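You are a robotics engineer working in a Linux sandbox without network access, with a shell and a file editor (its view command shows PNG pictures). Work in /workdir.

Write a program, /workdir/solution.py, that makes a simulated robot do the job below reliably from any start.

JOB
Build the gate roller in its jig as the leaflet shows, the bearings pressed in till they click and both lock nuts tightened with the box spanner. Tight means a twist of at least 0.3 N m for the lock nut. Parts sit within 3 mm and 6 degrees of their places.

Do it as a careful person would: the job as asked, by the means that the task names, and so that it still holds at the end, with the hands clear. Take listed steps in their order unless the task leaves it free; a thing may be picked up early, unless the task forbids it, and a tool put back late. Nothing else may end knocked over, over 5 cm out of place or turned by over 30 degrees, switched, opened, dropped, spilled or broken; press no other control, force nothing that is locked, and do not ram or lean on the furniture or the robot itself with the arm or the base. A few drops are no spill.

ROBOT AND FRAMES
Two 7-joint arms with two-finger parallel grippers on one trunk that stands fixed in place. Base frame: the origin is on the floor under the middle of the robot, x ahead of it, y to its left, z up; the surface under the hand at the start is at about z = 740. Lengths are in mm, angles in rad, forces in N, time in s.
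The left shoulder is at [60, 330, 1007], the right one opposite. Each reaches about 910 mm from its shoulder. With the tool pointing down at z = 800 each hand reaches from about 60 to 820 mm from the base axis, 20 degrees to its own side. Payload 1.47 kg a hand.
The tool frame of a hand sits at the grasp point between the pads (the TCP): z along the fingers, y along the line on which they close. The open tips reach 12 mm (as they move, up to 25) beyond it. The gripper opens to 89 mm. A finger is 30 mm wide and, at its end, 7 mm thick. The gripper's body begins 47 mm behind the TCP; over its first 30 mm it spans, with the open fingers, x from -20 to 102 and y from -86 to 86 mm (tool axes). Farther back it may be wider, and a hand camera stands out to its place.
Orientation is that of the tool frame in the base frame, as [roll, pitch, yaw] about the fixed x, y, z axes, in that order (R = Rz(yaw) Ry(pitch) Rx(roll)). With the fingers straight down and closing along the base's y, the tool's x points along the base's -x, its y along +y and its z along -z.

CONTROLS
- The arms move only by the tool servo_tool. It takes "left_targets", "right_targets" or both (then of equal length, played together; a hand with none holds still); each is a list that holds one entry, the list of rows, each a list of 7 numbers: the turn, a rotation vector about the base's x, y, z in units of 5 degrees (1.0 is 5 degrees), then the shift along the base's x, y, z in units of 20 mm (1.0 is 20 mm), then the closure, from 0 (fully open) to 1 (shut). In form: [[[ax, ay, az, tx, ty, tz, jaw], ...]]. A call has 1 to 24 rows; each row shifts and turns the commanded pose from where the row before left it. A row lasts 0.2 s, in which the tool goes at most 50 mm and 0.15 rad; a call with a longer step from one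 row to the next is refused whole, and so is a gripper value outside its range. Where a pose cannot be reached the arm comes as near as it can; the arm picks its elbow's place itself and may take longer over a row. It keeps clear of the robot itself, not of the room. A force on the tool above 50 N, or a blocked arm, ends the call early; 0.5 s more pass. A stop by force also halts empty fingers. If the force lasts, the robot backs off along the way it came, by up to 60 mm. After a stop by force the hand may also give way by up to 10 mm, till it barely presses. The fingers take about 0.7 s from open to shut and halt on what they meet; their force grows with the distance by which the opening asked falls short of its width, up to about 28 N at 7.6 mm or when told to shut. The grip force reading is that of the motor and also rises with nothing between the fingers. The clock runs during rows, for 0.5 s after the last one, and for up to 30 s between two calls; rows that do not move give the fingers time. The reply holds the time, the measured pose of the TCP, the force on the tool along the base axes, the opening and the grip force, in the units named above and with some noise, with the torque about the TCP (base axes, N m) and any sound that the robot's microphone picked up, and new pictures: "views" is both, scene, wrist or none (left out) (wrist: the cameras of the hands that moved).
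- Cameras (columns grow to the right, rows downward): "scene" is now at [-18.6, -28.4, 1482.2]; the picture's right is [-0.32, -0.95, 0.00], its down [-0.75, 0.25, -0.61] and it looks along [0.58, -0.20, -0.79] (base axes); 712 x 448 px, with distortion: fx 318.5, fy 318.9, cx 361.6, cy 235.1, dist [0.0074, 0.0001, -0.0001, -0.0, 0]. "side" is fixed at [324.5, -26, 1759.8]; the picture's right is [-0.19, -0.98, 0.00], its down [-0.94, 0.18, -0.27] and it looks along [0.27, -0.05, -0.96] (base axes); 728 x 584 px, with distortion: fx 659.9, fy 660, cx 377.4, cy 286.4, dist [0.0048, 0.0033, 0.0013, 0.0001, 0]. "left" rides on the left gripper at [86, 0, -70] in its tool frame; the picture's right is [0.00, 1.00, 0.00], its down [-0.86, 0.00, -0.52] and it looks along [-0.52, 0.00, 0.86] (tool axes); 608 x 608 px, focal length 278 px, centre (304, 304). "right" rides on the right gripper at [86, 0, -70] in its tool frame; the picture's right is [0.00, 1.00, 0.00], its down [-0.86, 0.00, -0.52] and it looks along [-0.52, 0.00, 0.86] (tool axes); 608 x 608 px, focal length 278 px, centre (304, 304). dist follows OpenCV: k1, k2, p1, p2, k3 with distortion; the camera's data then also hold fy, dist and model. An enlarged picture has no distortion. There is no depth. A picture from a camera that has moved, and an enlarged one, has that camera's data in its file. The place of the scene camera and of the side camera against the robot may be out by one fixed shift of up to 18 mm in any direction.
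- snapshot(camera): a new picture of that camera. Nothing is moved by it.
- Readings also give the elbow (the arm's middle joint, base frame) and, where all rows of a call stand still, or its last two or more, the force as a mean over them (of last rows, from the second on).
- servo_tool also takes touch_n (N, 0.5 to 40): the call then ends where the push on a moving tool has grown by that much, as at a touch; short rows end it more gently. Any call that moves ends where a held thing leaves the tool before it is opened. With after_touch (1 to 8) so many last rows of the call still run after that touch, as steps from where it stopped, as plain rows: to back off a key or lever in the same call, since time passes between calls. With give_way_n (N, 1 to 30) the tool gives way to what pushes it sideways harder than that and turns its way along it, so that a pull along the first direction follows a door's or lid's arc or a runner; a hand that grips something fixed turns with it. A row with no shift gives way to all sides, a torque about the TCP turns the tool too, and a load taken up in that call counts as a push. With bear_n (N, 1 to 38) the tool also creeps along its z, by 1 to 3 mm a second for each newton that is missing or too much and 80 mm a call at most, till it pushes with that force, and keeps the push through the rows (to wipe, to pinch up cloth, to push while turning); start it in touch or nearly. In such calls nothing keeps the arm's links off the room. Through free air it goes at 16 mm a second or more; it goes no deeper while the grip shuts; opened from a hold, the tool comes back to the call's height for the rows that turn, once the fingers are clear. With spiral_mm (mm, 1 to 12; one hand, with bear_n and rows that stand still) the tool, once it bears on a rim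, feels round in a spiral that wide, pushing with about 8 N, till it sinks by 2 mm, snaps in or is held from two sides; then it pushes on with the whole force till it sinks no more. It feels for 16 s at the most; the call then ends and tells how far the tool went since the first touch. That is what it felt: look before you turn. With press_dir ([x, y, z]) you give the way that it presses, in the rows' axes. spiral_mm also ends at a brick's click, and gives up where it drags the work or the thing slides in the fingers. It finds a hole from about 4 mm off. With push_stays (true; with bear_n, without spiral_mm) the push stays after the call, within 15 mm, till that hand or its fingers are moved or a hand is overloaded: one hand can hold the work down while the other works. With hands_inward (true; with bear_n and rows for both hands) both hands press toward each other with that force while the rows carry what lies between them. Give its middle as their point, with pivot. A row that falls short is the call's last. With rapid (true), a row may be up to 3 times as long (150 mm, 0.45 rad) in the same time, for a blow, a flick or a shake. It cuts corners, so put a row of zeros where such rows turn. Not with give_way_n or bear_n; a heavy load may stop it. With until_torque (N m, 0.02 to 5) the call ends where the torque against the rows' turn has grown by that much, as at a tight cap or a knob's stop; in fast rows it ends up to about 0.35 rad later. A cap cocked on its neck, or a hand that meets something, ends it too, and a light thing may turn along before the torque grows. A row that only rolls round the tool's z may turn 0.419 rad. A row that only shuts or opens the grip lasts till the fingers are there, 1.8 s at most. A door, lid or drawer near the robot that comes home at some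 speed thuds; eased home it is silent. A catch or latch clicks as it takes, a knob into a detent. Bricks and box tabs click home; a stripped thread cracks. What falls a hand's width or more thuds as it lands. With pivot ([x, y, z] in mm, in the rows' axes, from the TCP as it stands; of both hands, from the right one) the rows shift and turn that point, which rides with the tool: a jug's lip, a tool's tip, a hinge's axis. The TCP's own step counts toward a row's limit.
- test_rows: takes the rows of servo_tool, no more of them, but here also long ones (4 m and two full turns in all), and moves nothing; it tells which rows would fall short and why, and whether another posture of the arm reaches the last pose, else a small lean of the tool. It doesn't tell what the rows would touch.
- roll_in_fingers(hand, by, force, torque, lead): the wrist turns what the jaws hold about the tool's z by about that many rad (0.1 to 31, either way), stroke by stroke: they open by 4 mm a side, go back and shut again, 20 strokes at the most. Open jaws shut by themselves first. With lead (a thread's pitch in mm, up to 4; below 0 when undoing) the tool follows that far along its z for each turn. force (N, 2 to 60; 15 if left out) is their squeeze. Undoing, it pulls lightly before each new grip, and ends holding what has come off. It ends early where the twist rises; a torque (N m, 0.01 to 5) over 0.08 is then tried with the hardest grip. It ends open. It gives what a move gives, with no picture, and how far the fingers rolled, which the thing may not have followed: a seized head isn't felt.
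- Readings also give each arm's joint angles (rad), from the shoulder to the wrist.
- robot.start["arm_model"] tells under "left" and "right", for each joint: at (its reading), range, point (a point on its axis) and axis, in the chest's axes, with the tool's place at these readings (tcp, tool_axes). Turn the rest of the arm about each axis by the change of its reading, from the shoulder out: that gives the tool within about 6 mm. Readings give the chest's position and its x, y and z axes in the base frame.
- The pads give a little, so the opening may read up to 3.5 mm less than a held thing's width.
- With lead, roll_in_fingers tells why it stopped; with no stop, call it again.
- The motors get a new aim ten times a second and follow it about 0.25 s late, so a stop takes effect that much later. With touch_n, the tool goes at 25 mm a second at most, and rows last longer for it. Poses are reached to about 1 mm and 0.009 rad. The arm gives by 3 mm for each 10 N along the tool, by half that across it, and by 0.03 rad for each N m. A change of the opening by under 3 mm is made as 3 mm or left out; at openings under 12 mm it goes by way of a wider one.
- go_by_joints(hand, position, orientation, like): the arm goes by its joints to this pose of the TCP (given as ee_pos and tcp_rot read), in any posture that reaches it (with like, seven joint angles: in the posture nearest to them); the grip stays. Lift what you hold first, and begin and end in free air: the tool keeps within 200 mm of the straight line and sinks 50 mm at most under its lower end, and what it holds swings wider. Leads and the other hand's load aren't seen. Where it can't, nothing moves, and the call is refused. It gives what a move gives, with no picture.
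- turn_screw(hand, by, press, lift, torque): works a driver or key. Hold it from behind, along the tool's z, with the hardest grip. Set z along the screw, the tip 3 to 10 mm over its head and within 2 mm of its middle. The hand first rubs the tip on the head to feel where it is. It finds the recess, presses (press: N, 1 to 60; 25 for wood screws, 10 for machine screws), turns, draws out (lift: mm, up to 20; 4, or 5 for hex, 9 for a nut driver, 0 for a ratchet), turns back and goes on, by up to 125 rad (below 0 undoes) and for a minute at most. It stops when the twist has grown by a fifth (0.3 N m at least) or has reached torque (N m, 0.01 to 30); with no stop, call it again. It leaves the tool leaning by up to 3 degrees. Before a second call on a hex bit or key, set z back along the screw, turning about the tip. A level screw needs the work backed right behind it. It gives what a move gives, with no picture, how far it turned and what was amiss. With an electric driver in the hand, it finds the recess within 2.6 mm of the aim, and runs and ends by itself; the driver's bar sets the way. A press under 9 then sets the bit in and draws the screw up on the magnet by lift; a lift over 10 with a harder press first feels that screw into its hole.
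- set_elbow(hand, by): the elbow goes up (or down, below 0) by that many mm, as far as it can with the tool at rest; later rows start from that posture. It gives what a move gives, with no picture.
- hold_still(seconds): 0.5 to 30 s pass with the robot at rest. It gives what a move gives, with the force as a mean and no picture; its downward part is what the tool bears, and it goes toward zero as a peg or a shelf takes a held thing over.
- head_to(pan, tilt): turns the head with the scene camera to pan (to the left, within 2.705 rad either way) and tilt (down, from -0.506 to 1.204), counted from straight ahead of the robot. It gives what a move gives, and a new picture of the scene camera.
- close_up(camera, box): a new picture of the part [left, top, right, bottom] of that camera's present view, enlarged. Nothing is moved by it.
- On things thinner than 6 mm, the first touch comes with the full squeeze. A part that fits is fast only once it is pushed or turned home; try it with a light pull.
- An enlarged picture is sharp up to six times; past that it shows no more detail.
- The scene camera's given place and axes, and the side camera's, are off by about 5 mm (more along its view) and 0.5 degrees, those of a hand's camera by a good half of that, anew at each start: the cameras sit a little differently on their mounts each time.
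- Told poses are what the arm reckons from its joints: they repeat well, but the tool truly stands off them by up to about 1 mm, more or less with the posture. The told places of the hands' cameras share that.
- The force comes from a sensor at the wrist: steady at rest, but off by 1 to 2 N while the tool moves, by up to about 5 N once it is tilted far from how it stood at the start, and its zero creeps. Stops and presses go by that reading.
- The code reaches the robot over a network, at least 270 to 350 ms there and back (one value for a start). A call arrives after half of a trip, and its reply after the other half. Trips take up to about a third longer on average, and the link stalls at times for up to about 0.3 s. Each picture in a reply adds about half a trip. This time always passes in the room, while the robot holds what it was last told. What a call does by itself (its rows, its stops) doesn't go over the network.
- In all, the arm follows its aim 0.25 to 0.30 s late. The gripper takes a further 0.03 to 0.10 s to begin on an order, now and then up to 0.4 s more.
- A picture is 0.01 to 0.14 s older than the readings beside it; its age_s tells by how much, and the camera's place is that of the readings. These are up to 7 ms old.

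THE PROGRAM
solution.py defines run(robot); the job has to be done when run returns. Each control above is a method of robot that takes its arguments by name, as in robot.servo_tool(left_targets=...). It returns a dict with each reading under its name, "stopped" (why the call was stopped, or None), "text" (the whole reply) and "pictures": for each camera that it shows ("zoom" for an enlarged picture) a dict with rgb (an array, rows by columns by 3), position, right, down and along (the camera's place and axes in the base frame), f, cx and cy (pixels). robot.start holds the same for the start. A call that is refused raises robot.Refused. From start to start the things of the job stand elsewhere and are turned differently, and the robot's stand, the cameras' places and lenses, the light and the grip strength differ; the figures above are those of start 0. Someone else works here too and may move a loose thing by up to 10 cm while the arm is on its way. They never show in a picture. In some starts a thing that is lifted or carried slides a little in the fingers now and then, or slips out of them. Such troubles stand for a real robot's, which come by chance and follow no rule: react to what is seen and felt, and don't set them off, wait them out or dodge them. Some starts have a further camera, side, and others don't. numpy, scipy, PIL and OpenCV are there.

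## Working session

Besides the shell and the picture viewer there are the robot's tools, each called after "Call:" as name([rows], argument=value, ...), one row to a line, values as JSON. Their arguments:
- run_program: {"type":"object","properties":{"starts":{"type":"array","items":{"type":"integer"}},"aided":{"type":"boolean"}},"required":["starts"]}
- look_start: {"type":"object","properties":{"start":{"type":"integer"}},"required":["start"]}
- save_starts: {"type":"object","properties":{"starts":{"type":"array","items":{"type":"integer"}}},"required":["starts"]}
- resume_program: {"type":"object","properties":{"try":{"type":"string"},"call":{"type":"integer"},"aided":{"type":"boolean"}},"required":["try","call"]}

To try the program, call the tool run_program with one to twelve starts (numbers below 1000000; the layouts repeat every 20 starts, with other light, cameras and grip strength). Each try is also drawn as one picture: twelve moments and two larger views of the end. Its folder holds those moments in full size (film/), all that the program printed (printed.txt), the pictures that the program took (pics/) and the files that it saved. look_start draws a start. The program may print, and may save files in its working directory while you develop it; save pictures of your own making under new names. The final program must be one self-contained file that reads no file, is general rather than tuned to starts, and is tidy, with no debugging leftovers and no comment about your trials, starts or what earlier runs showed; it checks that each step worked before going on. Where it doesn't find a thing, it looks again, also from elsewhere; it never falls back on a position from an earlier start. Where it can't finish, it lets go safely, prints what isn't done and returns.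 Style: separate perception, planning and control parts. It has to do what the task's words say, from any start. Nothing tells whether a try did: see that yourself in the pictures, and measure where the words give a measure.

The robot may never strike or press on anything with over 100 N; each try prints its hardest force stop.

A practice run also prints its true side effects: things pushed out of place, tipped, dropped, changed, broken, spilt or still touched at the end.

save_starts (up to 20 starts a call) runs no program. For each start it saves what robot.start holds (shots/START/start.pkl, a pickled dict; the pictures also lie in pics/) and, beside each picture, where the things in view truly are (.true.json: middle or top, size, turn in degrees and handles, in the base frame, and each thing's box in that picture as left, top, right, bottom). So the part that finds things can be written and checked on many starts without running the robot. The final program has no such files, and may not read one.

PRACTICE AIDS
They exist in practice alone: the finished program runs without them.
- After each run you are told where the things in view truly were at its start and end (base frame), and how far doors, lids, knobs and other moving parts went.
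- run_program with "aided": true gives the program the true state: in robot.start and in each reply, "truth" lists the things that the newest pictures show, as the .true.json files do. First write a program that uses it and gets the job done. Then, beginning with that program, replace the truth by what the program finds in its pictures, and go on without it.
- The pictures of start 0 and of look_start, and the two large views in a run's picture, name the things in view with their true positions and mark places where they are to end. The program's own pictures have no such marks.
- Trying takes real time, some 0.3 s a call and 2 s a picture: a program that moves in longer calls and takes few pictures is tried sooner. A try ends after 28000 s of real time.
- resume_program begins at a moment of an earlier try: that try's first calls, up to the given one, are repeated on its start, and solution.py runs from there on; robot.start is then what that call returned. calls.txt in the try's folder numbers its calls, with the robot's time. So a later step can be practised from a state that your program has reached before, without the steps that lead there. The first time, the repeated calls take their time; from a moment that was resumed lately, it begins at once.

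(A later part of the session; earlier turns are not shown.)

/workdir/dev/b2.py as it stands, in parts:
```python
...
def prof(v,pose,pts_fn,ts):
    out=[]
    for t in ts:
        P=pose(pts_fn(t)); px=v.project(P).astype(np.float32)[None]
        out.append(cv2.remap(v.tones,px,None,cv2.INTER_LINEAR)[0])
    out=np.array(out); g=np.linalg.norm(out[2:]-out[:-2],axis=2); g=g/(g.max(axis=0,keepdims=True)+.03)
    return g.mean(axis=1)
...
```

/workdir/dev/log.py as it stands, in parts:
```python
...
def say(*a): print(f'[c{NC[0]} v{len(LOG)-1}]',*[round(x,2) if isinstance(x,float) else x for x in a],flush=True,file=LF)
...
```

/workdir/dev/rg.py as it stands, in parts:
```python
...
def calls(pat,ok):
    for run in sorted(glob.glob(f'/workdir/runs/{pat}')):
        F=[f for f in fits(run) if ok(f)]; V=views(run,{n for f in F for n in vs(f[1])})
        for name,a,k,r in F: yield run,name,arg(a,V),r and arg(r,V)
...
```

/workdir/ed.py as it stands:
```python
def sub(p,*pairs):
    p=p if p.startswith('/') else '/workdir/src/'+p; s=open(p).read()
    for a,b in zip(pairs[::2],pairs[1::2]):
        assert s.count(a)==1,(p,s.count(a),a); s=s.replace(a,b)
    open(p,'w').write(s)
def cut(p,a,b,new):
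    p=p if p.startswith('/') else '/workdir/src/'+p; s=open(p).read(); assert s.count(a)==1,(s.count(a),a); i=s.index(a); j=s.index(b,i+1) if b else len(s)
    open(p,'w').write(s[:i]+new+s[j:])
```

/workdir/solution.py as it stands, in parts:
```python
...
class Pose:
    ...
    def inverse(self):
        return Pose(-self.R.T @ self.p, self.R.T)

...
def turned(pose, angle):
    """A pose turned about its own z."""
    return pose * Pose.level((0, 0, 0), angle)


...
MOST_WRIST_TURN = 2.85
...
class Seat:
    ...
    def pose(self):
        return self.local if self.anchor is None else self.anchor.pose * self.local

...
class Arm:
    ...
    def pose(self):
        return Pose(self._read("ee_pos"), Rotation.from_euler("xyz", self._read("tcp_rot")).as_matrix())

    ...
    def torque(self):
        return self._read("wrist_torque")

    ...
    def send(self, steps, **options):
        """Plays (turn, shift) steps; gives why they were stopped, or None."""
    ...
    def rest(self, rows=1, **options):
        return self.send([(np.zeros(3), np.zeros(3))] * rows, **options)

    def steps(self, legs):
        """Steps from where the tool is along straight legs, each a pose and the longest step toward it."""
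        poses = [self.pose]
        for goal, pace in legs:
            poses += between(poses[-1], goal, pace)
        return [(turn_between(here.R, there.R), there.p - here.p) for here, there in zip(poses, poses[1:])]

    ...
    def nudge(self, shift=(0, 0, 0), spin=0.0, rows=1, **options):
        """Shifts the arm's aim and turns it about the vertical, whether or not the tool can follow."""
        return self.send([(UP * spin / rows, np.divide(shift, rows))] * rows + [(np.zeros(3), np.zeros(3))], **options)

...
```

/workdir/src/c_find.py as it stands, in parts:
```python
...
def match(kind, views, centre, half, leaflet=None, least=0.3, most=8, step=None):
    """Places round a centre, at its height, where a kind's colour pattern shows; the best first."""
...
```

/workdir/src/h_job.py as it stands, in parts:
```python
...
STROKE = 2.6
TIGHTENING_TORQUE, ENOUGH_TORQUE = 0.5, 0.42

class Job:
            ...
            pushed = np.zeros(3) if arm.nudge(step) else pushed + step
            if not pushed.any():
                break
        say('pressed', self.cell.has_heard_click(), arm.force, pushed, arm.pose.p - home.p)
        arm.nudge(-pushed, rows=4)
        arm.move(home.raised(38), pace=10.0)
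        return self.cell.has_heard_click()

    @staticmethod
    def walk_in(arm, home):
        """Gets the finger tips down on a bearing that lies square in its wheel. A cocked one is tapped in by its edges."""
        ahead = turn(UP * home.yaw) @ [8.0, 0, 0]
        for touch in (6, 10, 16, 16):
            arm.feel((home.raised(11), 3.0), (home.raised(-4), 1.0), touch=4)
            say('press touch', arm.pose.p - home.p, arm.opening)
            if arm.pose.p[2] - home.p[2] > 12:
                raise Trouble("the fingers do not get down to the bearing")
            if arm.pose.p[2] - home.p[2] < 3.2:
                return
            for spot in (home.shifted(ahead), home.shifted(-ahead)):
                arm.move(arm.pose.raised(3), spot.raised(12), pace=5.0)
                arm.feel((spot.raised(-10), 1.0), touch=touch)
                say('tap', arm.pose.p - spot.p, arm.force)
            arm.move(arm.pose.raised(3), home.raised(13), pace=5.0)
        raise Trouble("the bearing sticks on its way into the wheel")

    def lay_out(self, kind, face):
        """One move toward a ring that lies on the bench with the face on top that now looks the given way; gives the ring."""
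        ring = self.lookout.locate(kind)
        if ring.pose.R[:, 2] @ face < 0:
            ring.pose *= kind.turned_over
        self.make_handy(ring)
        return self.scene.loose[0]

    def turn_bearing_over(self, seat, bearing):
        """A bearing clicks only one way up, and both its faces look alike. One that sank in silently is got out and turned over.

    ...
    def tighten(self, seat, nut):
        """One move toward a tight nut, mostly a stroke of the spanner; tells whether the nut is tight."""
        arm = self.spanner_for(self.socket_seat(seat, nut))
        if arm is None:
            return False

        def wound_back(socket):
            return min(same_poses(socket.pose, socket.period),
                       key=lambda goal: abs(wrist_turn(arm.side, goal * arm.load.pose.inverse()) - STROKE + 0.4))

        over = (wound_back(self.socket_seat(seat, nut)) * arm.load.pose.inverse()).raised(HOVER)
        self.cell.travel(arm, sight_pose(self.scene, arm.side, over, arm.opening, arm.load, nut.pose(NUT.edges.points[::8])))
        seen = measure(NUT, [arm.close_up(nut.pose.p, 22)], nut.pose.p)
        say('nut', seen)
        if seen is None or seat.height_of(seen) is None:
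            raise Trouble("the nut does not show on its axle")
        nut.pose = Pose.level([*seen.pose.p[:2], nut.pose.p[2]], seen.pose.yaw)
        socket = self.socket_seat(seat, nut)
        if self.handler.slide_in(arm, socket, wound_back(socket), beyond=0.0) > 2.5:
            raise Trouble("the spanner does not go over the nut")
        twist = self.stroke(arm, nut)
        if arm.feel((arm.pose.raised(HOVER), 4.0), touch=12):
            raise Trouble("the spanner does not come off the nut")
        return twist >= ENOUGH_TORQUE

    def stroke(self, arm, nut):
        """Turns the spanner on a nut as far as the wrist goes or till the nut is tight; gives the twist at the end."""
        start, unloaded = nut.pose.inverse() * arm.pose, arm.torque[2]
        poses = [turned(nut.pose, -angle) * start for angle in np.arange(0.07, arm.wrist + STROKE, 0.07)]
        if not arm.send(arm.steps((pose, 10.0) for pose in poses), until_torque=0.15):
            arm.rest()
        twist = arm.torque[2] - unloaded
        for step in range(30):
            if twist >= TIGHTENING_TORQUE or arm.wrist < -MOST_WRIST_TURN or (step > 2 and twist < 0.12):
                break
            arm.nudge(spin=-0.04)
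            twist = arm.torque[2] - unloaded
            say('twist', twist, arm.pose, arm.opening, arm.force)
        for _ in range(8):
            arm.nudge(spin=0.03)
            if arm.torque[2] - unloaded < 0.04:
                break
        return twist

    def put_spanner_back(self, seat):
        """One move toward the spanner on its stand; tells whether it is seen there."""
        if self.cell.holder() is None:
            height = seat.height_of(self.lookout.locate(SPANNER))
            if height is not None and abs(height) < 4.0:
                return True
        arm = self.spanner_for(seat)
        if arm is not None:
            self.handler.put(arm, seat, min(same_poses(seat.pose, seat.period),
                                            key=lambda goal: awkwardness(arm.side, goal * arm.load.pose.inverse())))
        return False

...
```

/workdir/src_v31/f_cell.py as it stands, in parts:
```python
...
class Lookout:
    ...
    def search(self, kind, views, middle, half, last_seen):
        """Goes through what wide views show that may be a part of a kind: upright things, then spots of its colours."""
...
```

```bash
cd /workdir && cat > dev/turns.py <<'EOF'
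import sys,re,numpy as np
for d in sys.argv[1:]:
    L=open(d+'/log.txt').read().splitlines()
    C=[l.split() for l in open(d+'/calls.txt') if re.match(r'\d+ ',l)]
    dur=[(int(c[0]),round(float(c[1])-float(p[1]))) for p,c in zip(C,C[1:]) if c[3]=='roll_in_fingers']
    J=[]
    for l in open(d+'/joints.txt'):
        m=re.match(r'(\d+) (\w) (\S+) \[(.*?)\] <\[(.*?)\] y(\S+)',l)
        J.append((int(m.group(1)),m.group(2),m.group(3),[float(x) for x in m.group(4).split()],np.array([float(x) for x in m.group(5).split()]),float(m.group(6))))
    rolls=[(a,b) for a,b in zip(J,J[1:]) if b[2]=='roll_']
    ys=[]; out={}
    for (a,b),(c,t) in zip(rolls,dur):
        k=next((y for y in ys if abs(y-b[4][1])<20),None)
        if k is None: k=b[4][1]; ys.append(k)
        out.setdefault(k,[]).append(f"{t}s({a[5]:.0f}>{b[5]:.0f} z{a[4][2]:.1f})")
    sp={k:[] for k in ys}; cur=None
    for a,b in zip(J,J[1:]):
        k=next((y for y in ys if abs(y-b[4][1])<15),None)
        on=b[0]>rolls[-1][1][0] and k is not None and a[1]==b[1] and 895<b[4][2]<925 and abs(a[4][2]-b[4][2])<2.5 and np.linalg.norm(a[4]-b[4])<15
        if on:
            dy=-((b[5]-a[5]+180)%360-180)
            if cur is None: cur=[0,0]; sp[k].append(cur)
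            cur[0]+=dy; cur[1]=max(cur)
        else: cur=None
    print(d[5:])
    for k in ys:
        s=[round(c[1]) for c in sp[k] if c[1]>12]
        print('    ',' '.join(out[k]),s,sum(x-5 for x in s))
EOF
python3 dev/turns.py runs/031_* runs/032_* runs/033_*
```

```text
031_start231
     27s(-30>-29 z840.1) 60s(-29>161 z837.2) [251, 304, 208] 748
     27s(-30>-30 z838.0) 60s(31>-149 z837.7) 28s(32>-23 z832.7) [256, 115] 361
031_start241
     19s(-15>165 z839.5) 61s(-15>155 z837.4) [300, 304, 126] 715
     19s(-30>150 z838.6) 70s(-30>150 z837.3) [299, 308, 312] 904
031_start242
     19s(-16>165 z838.8) 60s(-15>154 z837.6) [291, 308, 129] 713
     19s(-31>149 z838.8) 60s(-31>149 z837.0) [296, 304, 181] 766
031_start243
     28s(-30>-30 z838.8) 60s(-29>160 z837.8) [251, 304, 210] 750
     27s(-30>-30 z840.1) 60s(30>-140 z837.1) [260, 304, 201, 288, 40] 1068
031_start244
     19s(-30>150 z838.3) 60s(-29>151 z837.6) [303, 304, 147] 739
     19s(30>-150 z838.7) 60s(31>-150 z838.1) 28s(30>-16 z833.1) [263, 122] 375
031_start246
     18s(-15>165 z839.4) 60s(-15>155 z837.4) 28s(-24>-80 z832.9) [304, 17] 311
     27s(30>30 z837.9) 60s(-30>150 z837.4) [300, 307, 182] 774
031_start247
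     28s(30>30 z837.8) 60s(30>-140 z837.9) [255, 308, 185] 733
     18s(30>-150 z838.3) 68s(31>-47 z837.1) 28s(51>-34 z835.0) [308, 232] 530
031_start248
     28s(-30>-30 z838.9) 61s(-30>160 z838.4) [252, 304, 208] 749
     18s(30>-150 z838.8) 60s(31>-149 z836.5) 40s(31>-88 z834.4) [307, 70, 52] 414
031_start249
     27s(30>30 z839.6) 60s(-29>150 z837.3) 28s(-29>-108 z833.2) [295, 18] 303
     19s(30>-150 z838.1) 61s(30>-150 z836.7) [308, 303, 187] 783
031_start251
     19s(-30>150 z839.0) 61s(-30>160 z837.8) [251, 304, 210] 750
     27s(-29>-30 z839.8) 62s(32>-148 z836.7) [307, 308, 171] 771
031_start252
     19s(-15>165 z839.1) 61s(-15>155 z837.4) [300, 307, 123] 715
     28s(-30>-30 z839.6) 60s(-30>160 z838.0) [251, 307, 252] 795
031_start253
     28s(-30>-30 z839.7) 61s(29>-131 z838.2) [264, 303, 188, 22] 757
     27s(15>15 z839.4) 62s(15>-155 z837.5) [308, 304, 154, 49] 795
032_start254
     19s(-30>150 z838.3) 62s(-29>150 z837.2) [303, 304, 132] 724
     19s(30>-150 z839.4) 60s(30>-150 z836.5) [308, 308, 188] 789
032_start255
     19s(-15>165 z839.1) 60s(-15>154 z838.1) [292, 307, 144] 728
     18s(-30>150 z839.0) 60s(-29>150 z837.5) 28s(-30>-67 z833.5) [259, 179] 428
032_start256
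     19s(45>-134 z838.2) 60s(-14>146 z838.5) [295, 304, 122] 706
     18s(-30>150 z839.0) 60s(-29>151 z837.7) [308, 303, 187] 783
032_start257
     18s(-15>165 z837.8) 61s(-15>155 z837.2) [300, 303, 119] 707
     43s(30>31 z835.7) 66s(-21>-98 z836.9) 37s(-36>-43 z834.7) [287, 250] 527
032_start258
     19s(-15>165 z840.1) 60s(-15>155 z837.4) 28s(-24>-60 z834.1) [264, 109] 363
     18s(-30>150 z839.7) 61s(-30>150 z838.0) [299, 308, 176] 768
032_start259
     27s(-14>-15 z839.2) 61s(-14>156 z836.5) 29s(-24>-146 z833.1) [253] 248
     28s(30>30 z838.3) 60s(-30>150 z837.7) [299, 308, 198] 790
032_start260
     27s(-30>-30 z840.1) 61s(-30>159 z837.6) [308, 308, 132] 733
     27s(-31>-31 z838.6) 60s(30>-151 z836.7) [308, 303, 185] 781
032_start261
     19s(-15>164 z838.5) 61s(-15>155 z837.2) [296, 308, 125] 714
     28s(30>30 z838.1) 61s(-30>149 z836.6) 28s(-30>-36 z834.3) [296, 117] 403
032_start262
     19s(-15>165 z838.6) 61s(-15>155 z837.3) [292, 307, 142] 726
     18s(-30>150 z838.7) 60s(-30>150 z837.7) 27s(-29>-35 z832.4) [291, 98, 46] 420
032_start263
     27s(-30>-30 z839.2) 61s(-30>160 z838.3) 28s(-20>-121 z833.4) [268] 263
     27s(-30>-30 z838.1) 60s(31>-140 z837.7) 28s(41>6 z833.1) [283, 129] 402
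032_start264
     19s(-30>150 z839.0) 63s(-29>150 z837.5) [304, 303, 132] 724
     19s(30>-150 z838.8) 62s(30>-150 z837.6) [308, 303, 170] 766
032_start265
     19s(-14>165 z838.2) 60s(-15>155 z837.9) [295, 307, 125] 712
     27s(30>30 z837.4) 62s(-29>151 z837.4) 28s(-29>-58 z833.4) [271, 129] 390
033_start254
     19s(-30>150 z839.2) 61s(-30>150 z838.0) [299, 306, 148, 32] 765
     18s(30>-150 z837.8) 60s(31>-149 z837.7) [306, 306, 205] 802
033_start256
     18s(46>-134 z839.0) 61s(-14>176 z837.6) [262, 303, 197, 32] 774
     19s(-30>151 z840.1) 60s(-29>151 z837.9) [303, 306, 144] 738
033_start261
     19s(-15>165 z838.1) 60s(-14>156 z836.3) 29s(-4>-89 z834.0) [289, 226] 505
     28s(30>31 z838.5) 60s(-29>151 z837.9) 28s(-29>-37 z833.4) [292, 75, 33] 385
```

```bash
cd /workdir && python3 - <<'EOF'
from ed import *
sub('h_job.py','TIGHTENING_TORQUE, ENOUGH_TORQUE = 0.5, 0.42','TIGHTENING_TORQUE, ENOUGH_TORQUE = 0.85, 0.45')
sub('h_job.py','''        twist = self.stroke(arm, nut)
''','''        is_tight = self.stroke(arm, nut)
''','''        return twist >= ENOUGH_TORQUE

''','''        return is_tight

''')
cut('h_job.py','    def stroke(self','    def put_spanner_back','''    @staticmethod
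    def stroke(arm, nut):
        """Turns the spanner on a nut as far as the wrist goes or till the nut is tight; tells whether it is."""
        start, unloaded, opening = nut.pose.inverse() * arm.pose, arm.torque[2], arm.opening
        poses = [turned(nut.pose, -angle) * start for angle in np.arange(0.07, arm.wrist + STROKE, 0.07)]
        if not arm.send(arm.steps((pose, 10.0) for pose in poses), until_torque=0.15):
            arm.rest()
        for step in range(50):
            twist, pries_jaws = arm.torque[2] - unloaded, arm.opening > opening + 1.2
            say('twist', twist, arm.pose, arm.opening, arm.force)
            is_tight = twist >= (ENOUGH_TORQUE if pries_jaws else TIGHTENING_TORQUE)
            if is_tight or arm.wrist < -MOST_WRIST_TURN or (step > 3 and twist < 0.1):
                break
            arm.nudge(spin=-0.045, pivot=[*(nut.pose.p - arm.pose.p)[:2].tolist(), 0.0])
        for _ in range(10):
            arm.nudge(spin=0.03)
            if arm.torque[2] - unloaded < 0.04:
                break
        return is_tight

''')
EOF
cat > dev/t4.py <<'EOF'


import os
START=int(os.getcwd().split('start')[-1]); NT=[0]
_st=Job.stroke
def _more(arm,nut):
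    r=_st(arm,nut); NT[0]+=bool(r)
    if r and NT[0]==2:
        un=arm.torque[2]; prof=[]
        for i in range(70):
            piv=nut.pose.p-arm.pose.p; piv[2]=0
            arm.nudge(spin=-0.04,pivot=piv.tolist()); tw=arm.torque[2]-un
            prof.append(f"{np.degrees(arm.pose.yaw):.0f}:{tw:.2f}/{arm.opening:.1f}")
            if tw>1.65: break
        for i in range(70):
            arm.nudge(spin=0.04,pivot=piv.tolist()); tw=arm.torque[2]-un
            prof.append(f"{np.degrees(arm.pose.yaw):.0f}:{tw:.2f}/{arm.opening:.1f}")
        say('MORE',' '.join(prof)); raise SystemExit
    return r
if START in (256,261,264):
    Job.stroke=staticmethod(_more)
    _run=run
    def run(robot):
        try: _run(robot)
        except SystemExit: pass
EOF
./build.sh dev/log.py dev/t4.py; python3 -m pyflakes solution.py 2>/dev/null | head
```

```text
2291 solution.py
```

Call:
run_program(starts=[256,261,264,266,267,268,269,271])

```text
start 256: the program ran to its end; ended at 1642 s after 698 calls; force stops 0; side effects: gr spanner is still touched; picture: runs/035_start256/film.png
truly, at the start (base frame, mm): axle plate middle [460.0, 51.0, 770.0], turned 170.0 degrees; stem block middle [456.0, 325.0, 754.0], turned 26.0 degrees; cover plate middle [711.0, 290.0, 766.0], turned -90.0 degrees; grooved wheel middle [484.0, -102.0, 749.0], turned 57.0 degrees; brass spacer middle [741.0, -22.0, 744.0], turned -40.0 degrees; brass spacer middle [592.0, -154.0, 744.0], turned 109.0 degrees; grooved wheel middle [709.0, 109.0, 749.0], turned 164.0 degrees; brass spacer middle [698.0, -76.0, 744.0], turned 128.0 degrees; brass spacer middle [797.0, -323.0, 744.0], turned 156.0 degrees; ball bearing middle [512.0, -216.0, 744.0], turned 2.0 degrees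; lock nut middle [720.0, -150.0, 764.0], turned -90.0 degrees; ball bearing middle [680.0, -401.0, 744.0], turned 43.0 degrees; lock nut middle [721.0, -185.0, 760.0], turned -97.0 degrees; box spanner middle [550.0, 440.0, 808.0], turned 0.0 degrees
truly, at the end (base frame, mm): axle plate middle [580.0, 50.0, 787.0], turned -89.0 degrees; stem block middle [562.0, 49.0, 785.0], turned -90.0 degrees; cover plate middle [580.0, 50.0, 801.0], turned -90.0 degrees; grooved wheel middle [594.0, 5.0, 780.0], turned 72.0 degrees; brass spacer middle [594.0, 95.0, 793.0], turned -24.0 degrees; brass spacer middle [594.0, 4.0, 793.0], turned 125.0 degrees; grooved wheel middle [593.0, 95.0, 780.0], turned 134.0 degrees; brass spacer middle [594.0, 5.0, 775.0], turned 143.0 degrees; brass spacer middle [593.0, 95.0, 775.0], turned -158.0 degrees; ball bearing middle [594.0, 5.0, 784.0], turned 15.0 degrees; lock nut middle [594.0, 95.0, 807.0], turned -46.0 degrees; ball bearing middle [593.0, 95.0, 784.0], turned 92.0 degrees; lock nut middle [594.0, 5.0, 807.0], turned -70.0 degrees; box spanner middle [594.0, 3.0, 860.0], turned -6.0 degrees; roller leaflet middle [915.0, 55.0, 873.0], turned -98.0 degrees

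start 261: the program ran to its end; ended at 1818 s after 773 calls; force stops 0; side effects: gr spanner is still touched; picture: runs/035_start261/film.png
truly, at the start (base frame, mm): axle plate middle [662.0, 48.0, 770.0], turned -97.0 degrees; stem block middle [483.0, 407.0, 754.0], turned 21.0 degrees; cover plate middle [706.0, 337.0, 766.0], turned -90.0 degrees; grooved wheel middle [789.0, -211.0, 749.0], turned 112.0 degrees; brass spacer middle [486.0, 210.0, 744.0], turned -4.0 degrees; brass spacer middle [540.0, -86.0, 744.0], turned 148.0 degrees; grooved wheel middle [760.0, 108.0, 749.0], turned 152.0 degrees; brass spacer middle [367.0, 88.0, 744.0], turned -174.0 degrees; brass spacer middle [613.0, -232.0, 744.0], turned -51.0 degrees; ball bearing middle [425.0, -81.0, 744.0], turned 14.0 degrees; lock nut middle [732.0, -117.0, 756.0], turned -95.0 degrees; ball bearing middle [536.0, -257.0, 744.0], turned 142.0 degrees; lock nut middle [720.0, -150.0, 764.0], turned -90.0 degrees; box spanner middle [550.0, 490.0, 808.0], turned 0.0 degrees
truly, at the end (base frame, mm): axle plate middle [580.0, 100.0, 787.0], turned -89.0 degrees; stem block middle [561.0, 99.0, 785.0], turned -89.0 degrees; cover plate middle [580.0, 99.0, 801.0], turned -90.0 degrees; grooved wheel middle [594.0, 145.0, 780.0], turned 157.0 degrees; brass spacer middle [594.0, 54.0, 793.0], turned -15.0 degrees; brass spacer middle [595.0, 54.0, 775.0], turned 144.0 degrees; grooved wheel middle [595.0, 54.0, 780.0], turned 137.0 degrees; brass spacer middle [593.0, 144.0, 793.0], turned -144.0 degrees; brass spacer middle [594.0, 144.0, 775.0], turned -21.0 degrees; ball bearing middle [595.0, 54.0, 784.0], turned 14.0 degrees; lock nut middle [594.0,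 145.0, 807.0], turned -61.0 degrees; ball bearing middle [594.0, 145.0, 784.0], turned 175.0 degrees; lock nut middle [594.0, 55.0, 807.0], turned -59.0 degrees; box spanner middle [595.0, 52.0, 860.0], turned 5.0 degrees; roller leaflet middle [921.0, 73.0, 873.0], turned -91.0 degrees
Setback: the right arm was stopped: stopped in row 8 (right hand): the held thing left the tool; the commanded pose is now the measured one
Setback: the ball bearing is no longer where it was
Setback: the left arm was stopped: stopped in row 13 (left hand): the held thing left the tool; the commanded pose is now the measured one

start 264: the program ran to its end; ended at 1868 s after 767 calls; force stops 0; side effects: gr spanner is still touched; picture: runs/035_start264/film.png
truly, at the start (base frame, mm): axle plate middle [746.0, -23.0, 771.0], turned 58.0 degrees; stem block middle [445.0, 73.0, 754.0], turned -49.0 degrees; cover plate middle [711.0, 240.0, 766.0], turned -90.0 degrees; grooved wheel middle [703.0, 8.0, 749.0], turned 16.0 degrees; brass spacer middle [665.0, -151.0, 744.0], turned 36.0 degrees; brass spacer middle [422.0, -139.0, 744.0], turned -2.0 degrees; grooved wheel middle [441.0, -55.0, 749.0], turned -90.0 degrees; brass spacer middle [733.0, -333.0, 744.0], turned 171.0 degrees; brass spacer middle [525.0, -274.0, 744.0], turned 72.0 degrees; ball bearing middle [619.0, -301.0, 744.0], turned -15.0 degrees; lock nut middle [718.0, -217.0, 756.0], turned -87.0 degrees; ball bearing middle [763.0, -133.0, 744.0], turned -135.0 degrees; lock nut middle [720.0, -250.0, 764.0], turned -90.0 degrees; box spanner middle [550.0, 390.0, 808.0], turned 0.0 degrees
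truly, at the end (base frame, mm): axle plate middle [580.0, 0.0, 787.0], turned -89.0 degrees; stem block middle [561.0, -1.0, 785.0], turned -89.0 degrees; cover plate middle [580.0, -1.0, 801.0], turned -90.0 degrees; grooved wheel middle [594.0, -45.0, 780.0], turned -20.0 degrees; brass spacer middle [594.0, 45.0, 793.0], turned 54.0 degrees; brass spacer middle [595.0, -45.0, 793.0], turned 1.0 degrees; grooved wheel middle [594.0, 45.0, 780.0], turned -89.0 degrees; brass spacer middle [594.0, 45.0, 775.0], turned -159.0 degrees; brass spacer middle [595.0, -45.0, 775.0], turned 99.0 degrees; ball bearing middle [594.0, -45.0, 784.0], turned 14.0 degrees; lock nut middle [594.0, 45.0, 807.0], turned -135.0 degrees; ball bearing middle [594.0, 45.0, 784.0], turned -162.0 degrees; lock nut middle [594.0, -45.0, 807.0], turned -61.0 degrees; box spanner middle [596.0, -48.0, 860.0], turned 63.0 degrees; roller leaflet middle [908.0, -3.0, 873.0], turned -93.0 degrees
Setback: the left arm was stopped: stopped in row 10 (left hand): the held thing left the tool; the commanded pose is now the measured one
Setback: the box spanner does not sit in the fingers as it should

start 266: the program ran to its end; ended at 1533 s after 607 calls; force stops 0; side effects: none; picture: runs/035_start266/film.png
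truly, at the start (base frame, mm): axle plate middle [476.0, 119.0, 768.0], turned -115.0 degrees; stem block middle [384.0, 286.0, 754.0], turned 140.0 degrees; cover plate middle [677.0, 341.0, 766.0], turned -85.0 degrees; grooved wheel middle [438.0, -36.0, 749.0], turned -33.0 degrees; brass spacer middle [600.0, -198.0, 744.0], turned -11.0 degrees; brass spacer middle [792.0, 115.0, 744.0], turned -106.0 degrees; grooved wheel middle [709.0, 100.0, 749.0], turned -14.0 degrees; brass spacer middle [610.0, -256.0, 744.0], turned -32.0 degrees; brass spacer middle [693.0, -278.0, 744.0], turned 15.0 degrees; ball bearing middle [797.0, 38.0, 744.0], turned 152.0 degrees; lock nut middle [720.0, -100.0, 764.0], turned -90.0 degrees; ball bearing middle [650.0, -54.0, 744.0], turned 120.0 degrees; lock nut middle [720.0, -150.0, 764.0], turned -90.0 degrees; box spanner middle [550.0, 490.0, 808.0], turned 0.0 degrees
truly, at the end (base frame, mm): axle plate middle [580.0, 100.0, 787.0], turned -91.0 degrees; stem block middle [562.0, 100.0, 785.0], turned -91.0 degrees; cover plate middle [580.0, 100.0, 801.0], turned -90.0 degrees; grooved wheel middle [594.0, 55.0, 780.0], turned -33.0 degrees; brass spacer middle [594.0, 145.0, 793.0], turned 21.0 degrees; brass spacer middle [594.0, 145.0, 775.0], turned -105.0 degrees; grooved wheel middle [595.0, 145.0, 780.0], turned -45.0 degrees; brass spacer middle [594.0, 55.0, 775.0], turned -18.0 degrees; brass spacer middle [594.0, 55.0, 793.0], turned 52.0 degrees; ball bearing middle [595.0, 145.0, 784.0], turned 135.0 degrees; lock nut middle [594.0, 55.0, 807.0], turned -138.0 degrees; ball bearing middle [594.0, 55.0, 784.0], turned 109.0 degrees; lock nut middle [594.0, 145.0, 808.0], turned -63.0 degrees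; box spanner middle [550.0, 490.0, 808.0], turned 0.0 degrees
Setback: the right arm was stopped: stopped in row 21 (right hand): the held thing left the tool; the commanded pose is now the measured one
The gate roller is built and both lock nuts are tight.

start 267: the program ran to its end; ended at 1487 s after 617 calls; force stops 0; side effects: none; picture: runs/035_start267/film.png
truly, at the start (base frame, mm): axle plate middle [545.0, 248.0, 776.0], turned -19.0 degrees; stem block middle [466.0, 56.0, 754.0], turned 91.0 degrees; cover plate middle [700.0, 188.0, 766.0], turned -93.0 degrees; grooved wheel middle [397.0, -32.0, 749.0], turned -107.0 degrees; brass spacer middle [537.0, -206.0, 744.0], turned -156.0 degrees; brass spacer middle [741.0, -120.0, 744.0], turned 158.0 degrees; grooved wheel middle [686.0, -50.0, 749.0], turned -106.0 degrees; brass spacer middle [419.0, -352.0, 744.0], turned -103.0 degrees; brass spacer middle [471.0, -328.0, 744.0], turned -140.0 degrees; ball bearing middle [563.0, -479.0, 744.0], turned 88.0 degrees; lock nut middle [720.0, -250.0, 764.0], turned -90.0 degrees; ball bearing middle [775.0, -425.0, 744.0], turned -133.0 degrees; lock nut middle [720.0, -300.0, 764.0], turned -90.0 degrees; box spanner middle [550.0, 340.0, 808.0], turned 0.0 degrees
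truly, at the end (base frame, mm): axle plate middle [580.0, -50.0, 787.0], turned -91.0 degrees; stem block middle [562.0, -50.0, 785.0], turned -91.0 degrees; cover plate middle [580.0, -50.0, 801.0], turned -91.0 degrees; grooved wheel middle [595.0, -4.0, 780.0], turned -122.0 degrees; brass spacer middle [594.0, -95.0, 775.0], turned -141.0 degrees; brass spacer middle [595.0, -5.0, 775.0], turned 173.0 degrees; grooved wheel middle [594.0, -94.0, 780.0], turned -17.0 degrees; brass spacer middle [594.0, -4.0, 794.0], turned -83.0 degrees; brass spacer middle [593.0, -94.0, 793.0], turned -112.0 degrees; ball bearing middle [595.0, -5.0, 785.0], turned 133.0 degrees; lock nut middle [594.0, -5.0, 808.0], turned -75.0 degrees; ball bearing middle [594.0, -94.0, 784.0], turned -87.0 degrees; lock nut middle [594.0, -95.0, 807.0], turned -71.0 degrees; box spanner middle [551.0, 340.0, 808.0], turned 0.0 degrees
The gate roller is built and both lock nuts are tight.

start 268: the program ran to its end; ended at 2229 s after 924 calls; force stops 0; side effects: none; picture: runs/035_start268/film.png
truly, at the start (base frame, mm): axle plate middle [500.0, 243.0, 766.0], turned -2.0 degrees; stem block middle [522.0, 73.0, 754.0], turned 20.0 degrees; cover plate middle [761.0, 240.0, 766.0], turned -90.0 degrees; grooved wheel middle [779.0, 97.0, 749.0], turned -67.0 degrees; brass spacer middle [532.0, -199.0, 744.0], turned 129.0 degrees; brass spacer middle [660.0, -271.0, 744.0], turned 28.0 degrees; grooved wheel middle [691.0, -179.0, 749.0], turned 13.0 degrees; brass spacer middle [430.0, -233.0, 744.0], turned 74.0 degrees; brass spacer middle [738.0, -340.0, 744.0], turned 24.0 degrees; ball bearing middle [450.0, -81.0, 744.0], turned 74.0 degrees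; lock nut middle [770.0, -200.0, 764.0], turned -90.0 degrees; ball bearing middle [773.0, -86.0, 744.0], turned 61.0 degrees; lock nut middle [770.0, -250.0, 764.0], turned -90.0 degrees; box spanner middle [600.0, 390.0, 808.0], turned 0.0 degrees
truly, at the end (base frame, mm): axle plate middle [630.0, 0.0, 787.0], turned -91.0 degrees; stem block middle [612.0, 0.0, 785.0], turned -90.0 degrees; cover plate middle [630.0, -1.0, 801.0], turned -90.0 degrees; grooved wheel middle [644.0, 44.0, 780.0], turned -97.0 degrees; brass spacer middle [643.0, -46.0, 775.0], turned 141.0 degrees; brass spacer middle [643.0, -46.0, 793.0], turned 51.0 degrees; grooved wheel middle [644.0, -45.0, 780.0], turned 43.0 degrees; brass spacer middle [644.0, 44.0, 775.0], turned 90.0 degrees; brass spacer middle [644.0, 44.0, 793.0], turned 82.0 degrees; ball bearing middle [644.0, -45.0, 784.0], turned 34.0 degrees; lock nut middle [644.0, 44.0, 808.0], turned -77.0 degrees; ball bearing middle [644.0, 44.0, 784.0], turned 75.0 degrees; lock nut middle [644.0, -46.0, 807.0], turned -174.0 degrees; box spanner middle [601.0, 390.0, 808.0], turned 0.0 degrees
Setback: the right arm was stopped: stopped in row 11 (right hand): the held thing left the tool; the commanded pose is now the measured one
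Setback: the ball bearing has slipped
The gate roller is built and both lock nuts are tight.

start 269: the program ran to its end; ended at 1545 s after 603 calls; force stops 0; side effects: none; picture: runs/035_start269/film.png
truly, at the start (base frame, mm): axle plate middle [703.0, 27.0, 766.0], turned 109.0 degrees; stem block middle [438.0, 180.0, 754.0], turned 114.0 degrees; cover plate middle [685.0, 242.0, 766.0], turned -93.0 degrees; grooved wheel middle [749.0, 57.0, 749.0], turned 175.0 degrees; brass spacer middle [562.0, 140.0, 744.0], turned -171.0 degrees; brass spacer middle [741.0, -135.0, 744.0], turned -113.0 degrees; grooved wheel middle [598.0, -297.0, 749.0], turned -146.0 degrees; brass spacer middle [439.0, -13.0, 744.0], turned -170.0 degrees; brass spacer middle [466.0, 42.0, 744.0], turned 141.0 degrees; ball bearing middle [695.0, -325.0, 744.0], turned 162.0 degrees; lock nut middle [720.0, -200.0, 764.0], turned -90.0 degrees; ball bearing middle [401.0, -243.0, 744.0], turned -156.0 degrees; lock nut middle [720.0, -250.0, 764.0], turned -90.0 degrees; box spanner middle [550.0, 390.0, 808.0], turned 0.0 degrees
truly, at the end (base frame, mm): axle plate middle [580.0, 0.0, 787.0], turned -91.0 degrees; stem block middle [562.0, 0.0, 785.0], turned -91.0 degrees; cover plate middle [581.0, 0.0, 801.0], turned -91.0 degrees; grooved wheel middle [595.0, 44.0, 780.0], turned 173.0 degrees; brass spacer middle [593.0, -46.0, 793.0], turned -97.0 degrees; brass spacer middle [594.0, -45.0, 775.0], turned -115.0 degrees; grooved wheel middle [594.0, -45.0, 780.0], turned -161.0 degrees; brass spacer middle [594.0, 44.0, 793.0], turned 175.0 degrees; brass spacer middle [595.0, 44.0, 775.0], turned 139.0 degrees; ball bearing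 middle [594.0, -45.0, 784.0], turned -166.0 degrees; lock nut middle [594.0, 44.0, 808.0], turned -76.0 degrees; ball bearing middle [595.0, 44.0, 784.0], turned -140.0 degrees; lock nut middle [594.0, -46.0, 807.0], turned -151.0 degrees; box spanner middle [551.0, 391.0, 808.0], turned 0.0 degrees
The gate roller is built and both lock nuts are tight.

start 271: the program ran to its end; ended at 1708 s after 681 calls; force stops 0; side effects: none; picture: runs/035_start271/film.png
truly, at the start (base frame, mm): axle plate middle [610.0, 267.0, 778.0], turned 24.0 degrees; stem block middle [389.0, 50.0, 754.0], turned -96.0 degrees; cover plate middle [761.0, 237.0, 766.0], turned -95.0 degrees; grooved wheel middle [750.0, -109.0, 749.0], turned 44.0 degrees; brass spacer middle [512.0, 30.0, 744.0], turned -136.0 degrees; brass spacer middle [829.0, -361.0, 744.0], turned -169.0 degrees; grooved wheel middle [517.0, -158.0, 749.0], turned 83.0 degrees; brass spacer middle [736.0, 99.0, 744.0], turned -136.0 degrees; brass spacer middle [680.0, -397.0, 744.0], turned -58.0 degrees; ball bearing middle [622.0, -328.0, 744.0], turned -81.0 degrees; lock nut middle [762.0, -216.0, 756.0], turned -94.0 degrees; ball bearing middle [702.0, -319.0, 744.0], turned -125.0 degrees; lock nut middle [770.0, -250.0, 764.0], turned -90.0 degrees; box spanner middle [600.0, 390.0, 808.0], turned 0.0 degrees
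truly, at the end (base frame, mm): axle plate middle [630.0, 0.0, 787.0], turned -91.0 degrees; stem block middle [612.0, 0.0, 785.0], turned -91.0 degrees; cover plate middle [630.0, -1.0, 801.0], turned -90.0 degrees; grooved wheel middle [644.0, 45.0, 780.0], turned 59.0 degrees; brass spacer middle [644.0, -46.0, 793.0], turned -137.0 degrees; brass spacer middle [644.0, 45.0, 775.0], turned -134.0 degrees; grooved wheel middle [643.0, -45.0, 780.0], turned 115.0 degrees; brass spacer middle [644.0, 44.0, 793.0], turned -150.0 degrees; brass spacer middle [643.0, -46.0, 775.0], turned -29.0 degrees; ball bearing middle [644.0, 45.0, 784.0], turned -50.0 degrees; lock nut middle [644.0, 44.0, 808.0], turned -135.0 degrees; ball bearing middle [643.0, -45.0, 784.0], turned -95.0 degrees; lock nut middle [644.0, -46.0, 807.0], turned -134.0 degrees; box spanner middle [601.0, 390.0, 808.0], turned 0.0 degrees
Setback: the right arm was stopped: stopped in row 6 (right hand): the held thing left the tool; the commanded pose is now the measured one
The gate roller is built and both lock nuts are tight.
```

```bash
cd /workdir; for d in runs/035_*; do echo "$d: $(grep -E "twist|DONE tighten|\] nut " $d/log.txt | python3 -c "
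import sys,re
out=[];tw=[]
for l in sys.stdin:
    if '] nut ' in l:
        m=re.search(r' y(-?[\d.]+)',l); 
        if tw: out.append('(%s..%s)'%(tw[0],tw[-1]) if len(tw)>5 or float(tw[-1].split('@')[0])>0.1 else '~'); tw=[]
        out.append('N%.0f'%(float(m.group(1))%60) if m else 'N?')
    elif 'twist' in l:
        m=re.search(r'twist (\S+) .* y(-?[\d.]+)',l); tw.append('%s@%.0f'%(m.group(1),float(m.group(2))))
    else:
        if tw: out.append('(%s..%s)'%(tw[0],' '.join(tw[-3:]))); tw=[]
        out.append('|')
print(' '.join(out))
")"; done; grep -h MORE runs/035_*/log.txt | sed 's#/17.[0-9]##g' | cut -c1-1150
```

```text
runs/035_start256: N35 ~ N33 ~ N34 (-0.01@7..-0.01@7 0.9@6) | N30 ~ N28 ~ N26
runs/035_start261: N36 ~ N37 ~ N38 (0.08@-7..0.08@-7 0.89@-8) | N30 ~ N32 ~ N30
runs/035_start264: N9 ~ N31 (0.02@98..0.02@98 0.97@97) | N30 ~ N23 N23 ~ N26
runs/035_start266: N43 ~ N36 (0.0@-128..0.0@-128 0.93@-129) | N30 ~ N32 ~ N30 (0.01@-5..0.8@-79 0.84@-81 0.91@-84) |
runs/035_start267: N42 ~ N24 ~ N26 (0.0@-58..0.56@-78 0.6@-81 0.99@-82) | N22 ~ N21 ~ N19 (0.06@-16..0.06@-16 0.91@-17) |
runs/035_start268: N40 ~ N31 ~ N32 (0.01@-82..0.01@-82 0.8@-83 0.99@-86) | N30 ~ N24 ~ N25 (-0.01@21..0.8@-55 0.84@-58 0.91@-60) |
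runs/035_start269: N7 ~ N29 (0.09@-81..0.09@-81 0.91@-82) | N31 ~ N25 ~ N22 (-0.01@-21..0.77@-92 0.84@-95 0.89@-97) |
runs/035_start271: N41 ~ N30 ~ N32 (0.26@-81..0.26@-81 0.92@-82) | N30 ~ N24 ~ N22 (-0.01@48..0.74@-16 0.77@-18 0.86@-21) |
[c698 v115] MORE -100:0.71 -102:0.81 -104:0.82/18.3 -106:0.96/18.7 -108:0.98/19.1 -111:1.08/19.5 -113:1.07/19.9 -116:1.09/20.7 -118:1.09/21.4 -120:1.10/21.8 -122:1.15/22.2 -125:1.19/23.0 -127:1.20/24.2 -129:1.24/24.6 -132:1.26/25.0 -134:1.28/25.4 -136:1.27/25.7 -138:1.31/26.5 -140:1.36/26.9 -143:1.36/27.3 -145:1.41/27.7 -147:1.41/28.1 -150:1.45/28.9 -152:1.48/29.2 -154:1.47/29.6 -156:1.53/29.6 -159:1.54/30.4 -161:1.56/30.8 -163:1.66/31.2 -162:0.89/30.8 -160:0.81/29.2 -158:0.80/27.7 -156:0.77/26.1 -153:0.74/25.0 -151:0.75/23.8 -149:0.70/21.8 -147:0.70/20.7 -144:0.70/19.5 -142:0.49/18.3 -141:0.10 -138:0.01 -136:0.00 -134:0.01 -132:0.01 -130:-0.36 -128:-0.58 -126:-0.94/18.3 -124:-0.92/19.1 -122:-0.99/20.3 -120:-1.05/21.1 -118:-1.09/22.2 -115:-1.14/23.8 -113:-1.14/24.6 -111:-1.13/24.6 -109:-1.16/25.0 -106:-1.10/25.0 -103:-1.05/25.0 -101:-1.08/25.0 -99:-0.99/25.0 -97:-0.99/25.0 -94:-0.94/25.0 -92:-0.90/25.0 -89:-0.85/25.0 -87:-0.86/25.0 -85:-0.85/25.0 -83:-0.82/25.0 -80:-0.82/25.0 -78:-0.80/25.0 -76:-0.75/25.0 -73:-0.74/25.0 -71:-0.72/24.6 -68:-0.02 -66:-0.46 -64:-0.47 -61:-0.43 -59:-0.41 -57:-0.39 -54:-0.38 -52:-0.38 -50:-0.36 -47:-0.35
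[c773 v138] MORE -81:0.01 -82:0.71/18.1 -84:0.88/18.1 -86:0.90/18.5 -88:0.96/18.5 -90:1.00/18.9 -92:0.95/19.2 -95:1.05/19.6 -97:1.05/20.0 -99:1.07/20.7 -101:1.10/21.1 -104:1.06/21.5 -106:1.12/22.6 -108:1.12/22.9 -111:1.14/23.3 -113:1.21/23.7 -115:1.23/24.4 -119:1.25/25.2 -121:1.32/25.9 -123:1.31/26.3 -126:1.29/26.6 -128:1.40/27.8 -131:1.38/28.1 -133:1.39/28.9 -135:1.46/29.2 -137:1.47/29.2 -140:1.54/30.0 -142:1.55/30.3 -144:1.55/30.7 -146:1.55/30.7 -149:1.56/31.4 -151:1.63/31.8 -153:1.66/32.6 -152:0.90/31.8 -150:0.83/30.0 -148:0.81/28.5 -145:0.79/26.6 -143:0.74/25.2 -141:0.74/24.1 -139:0.71/22.9 -136:0.71/20.7 -133:0.66/19.6 -131:0.50/18.5 -130:0.08/18.1 -128:-0.01 -125:0.00 -123:0.00 -121:-0.01 -119:-0.18 -117:-0.63/18.1 -116:-0.93/18.9 -114:-1.01/19.6 -111:-1.05/20.7 -109:-1.11/21.8 -107:-1.14/23.3 -105:-1.15/24.4 -102:-1.24/25.2 -100:-1.21/25.9 -98:-1.24/26.3 -95:-1.21/26.3 -93:-1.18/26.3 -91:-1.11/26.3 -89:-1.10/26.3 -86:-1.11/26.3 -84:-1.10/26.3 -81:-1.07/26.3 -79:-1.02/26.3 -77:-1.03/26.3 -74:-0.97/26.3 -72:-0.96/26.3 -70:-0.91/26.3 -67:-0.88/26.3 -65:-0.83/26.3 -63:-0.80/26.3 -60:-0.78/26.3 -58:-0.72/24.4 -54:-0.01 -53:-0.25 -
[c767 v132] MORE -24:0.74 -26:0.84/18.2 -28:0.83/18.2 -31:0.93/19.2 -33:0.96/19.5 -35:1.03/19.5 -38:0.98/19.8 -40:1.03/20.8 -42:1.09/21.8 -44:1.12/21.8 -47:1.12/22.4 -49:1.14/22.7 -51:1.13/23.0 -53:1.15/23.7 -55:1.19/24.3 -58:1.22/25.0 -60:1.25/25.3 -62:1.31/25.9 -65:1.32/26.2 -67:1.31/26.9 -69:1.33/27.5 -71:1.37/28.2 -74:1.41/28.5 -76:1.44/28.8 -78:1.42/29.1 -80:1.53/30.1 -82:1.55/30.4 -85:1.50/30.7 -87:1.61/31.4 -89:1.59/31.7 -92:1.62/32.0 -94:1.69/32.3 -93:0.89/31.7 -91:0.84/30.1 -88:0.79/28.5 -86:0.79/26.9 -84:0.74/25.6 -81:0.75/24.0 -79:0.70/22.7 -77:0.67/21.1 -75:0.67/19.8 -73:0.53/19.2 -71:0.37 -69:-0.01 -67:-0.03 -64:-0.02 -62:-0.02 -60:-0.05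 -58:-0.39 -57:-0.80 -55:-0.97/18.9 -53:-1.04/19.8 -50:-1.12/21.1 -48:-1.17/22.4 -46:-1.25/23.7 -44:-1.20/25.0 -42:-1.29/25.6 -39:-1.22/25.9 -37:-1.23/25.9 -35:-1.17/25.9 -32:-1.18/25.9 -30:-1.15/25.9 -28:-1.14/25.9 -25:-1.12/25.9 -23:-1.09/25.9 -21:-1.07/25.9 -18:-1.02/25.9 -16:-1.00/25.9 -14:-0.98/25.9 -11:-0.94/25.9 -9:-0.92/25.9 -6:-0.88/25.9 -4:-0.85/25.9 -2:-0.82/25.9 0:-0.79/25.3 4:-0.05 6:-0.05 8:-0.51 10:-0.45 13:-0.44 15:-0.43 17:-0.45 19:-0.42 22:-0.38 24:-0.39 26:-0.38 29:-0.
```

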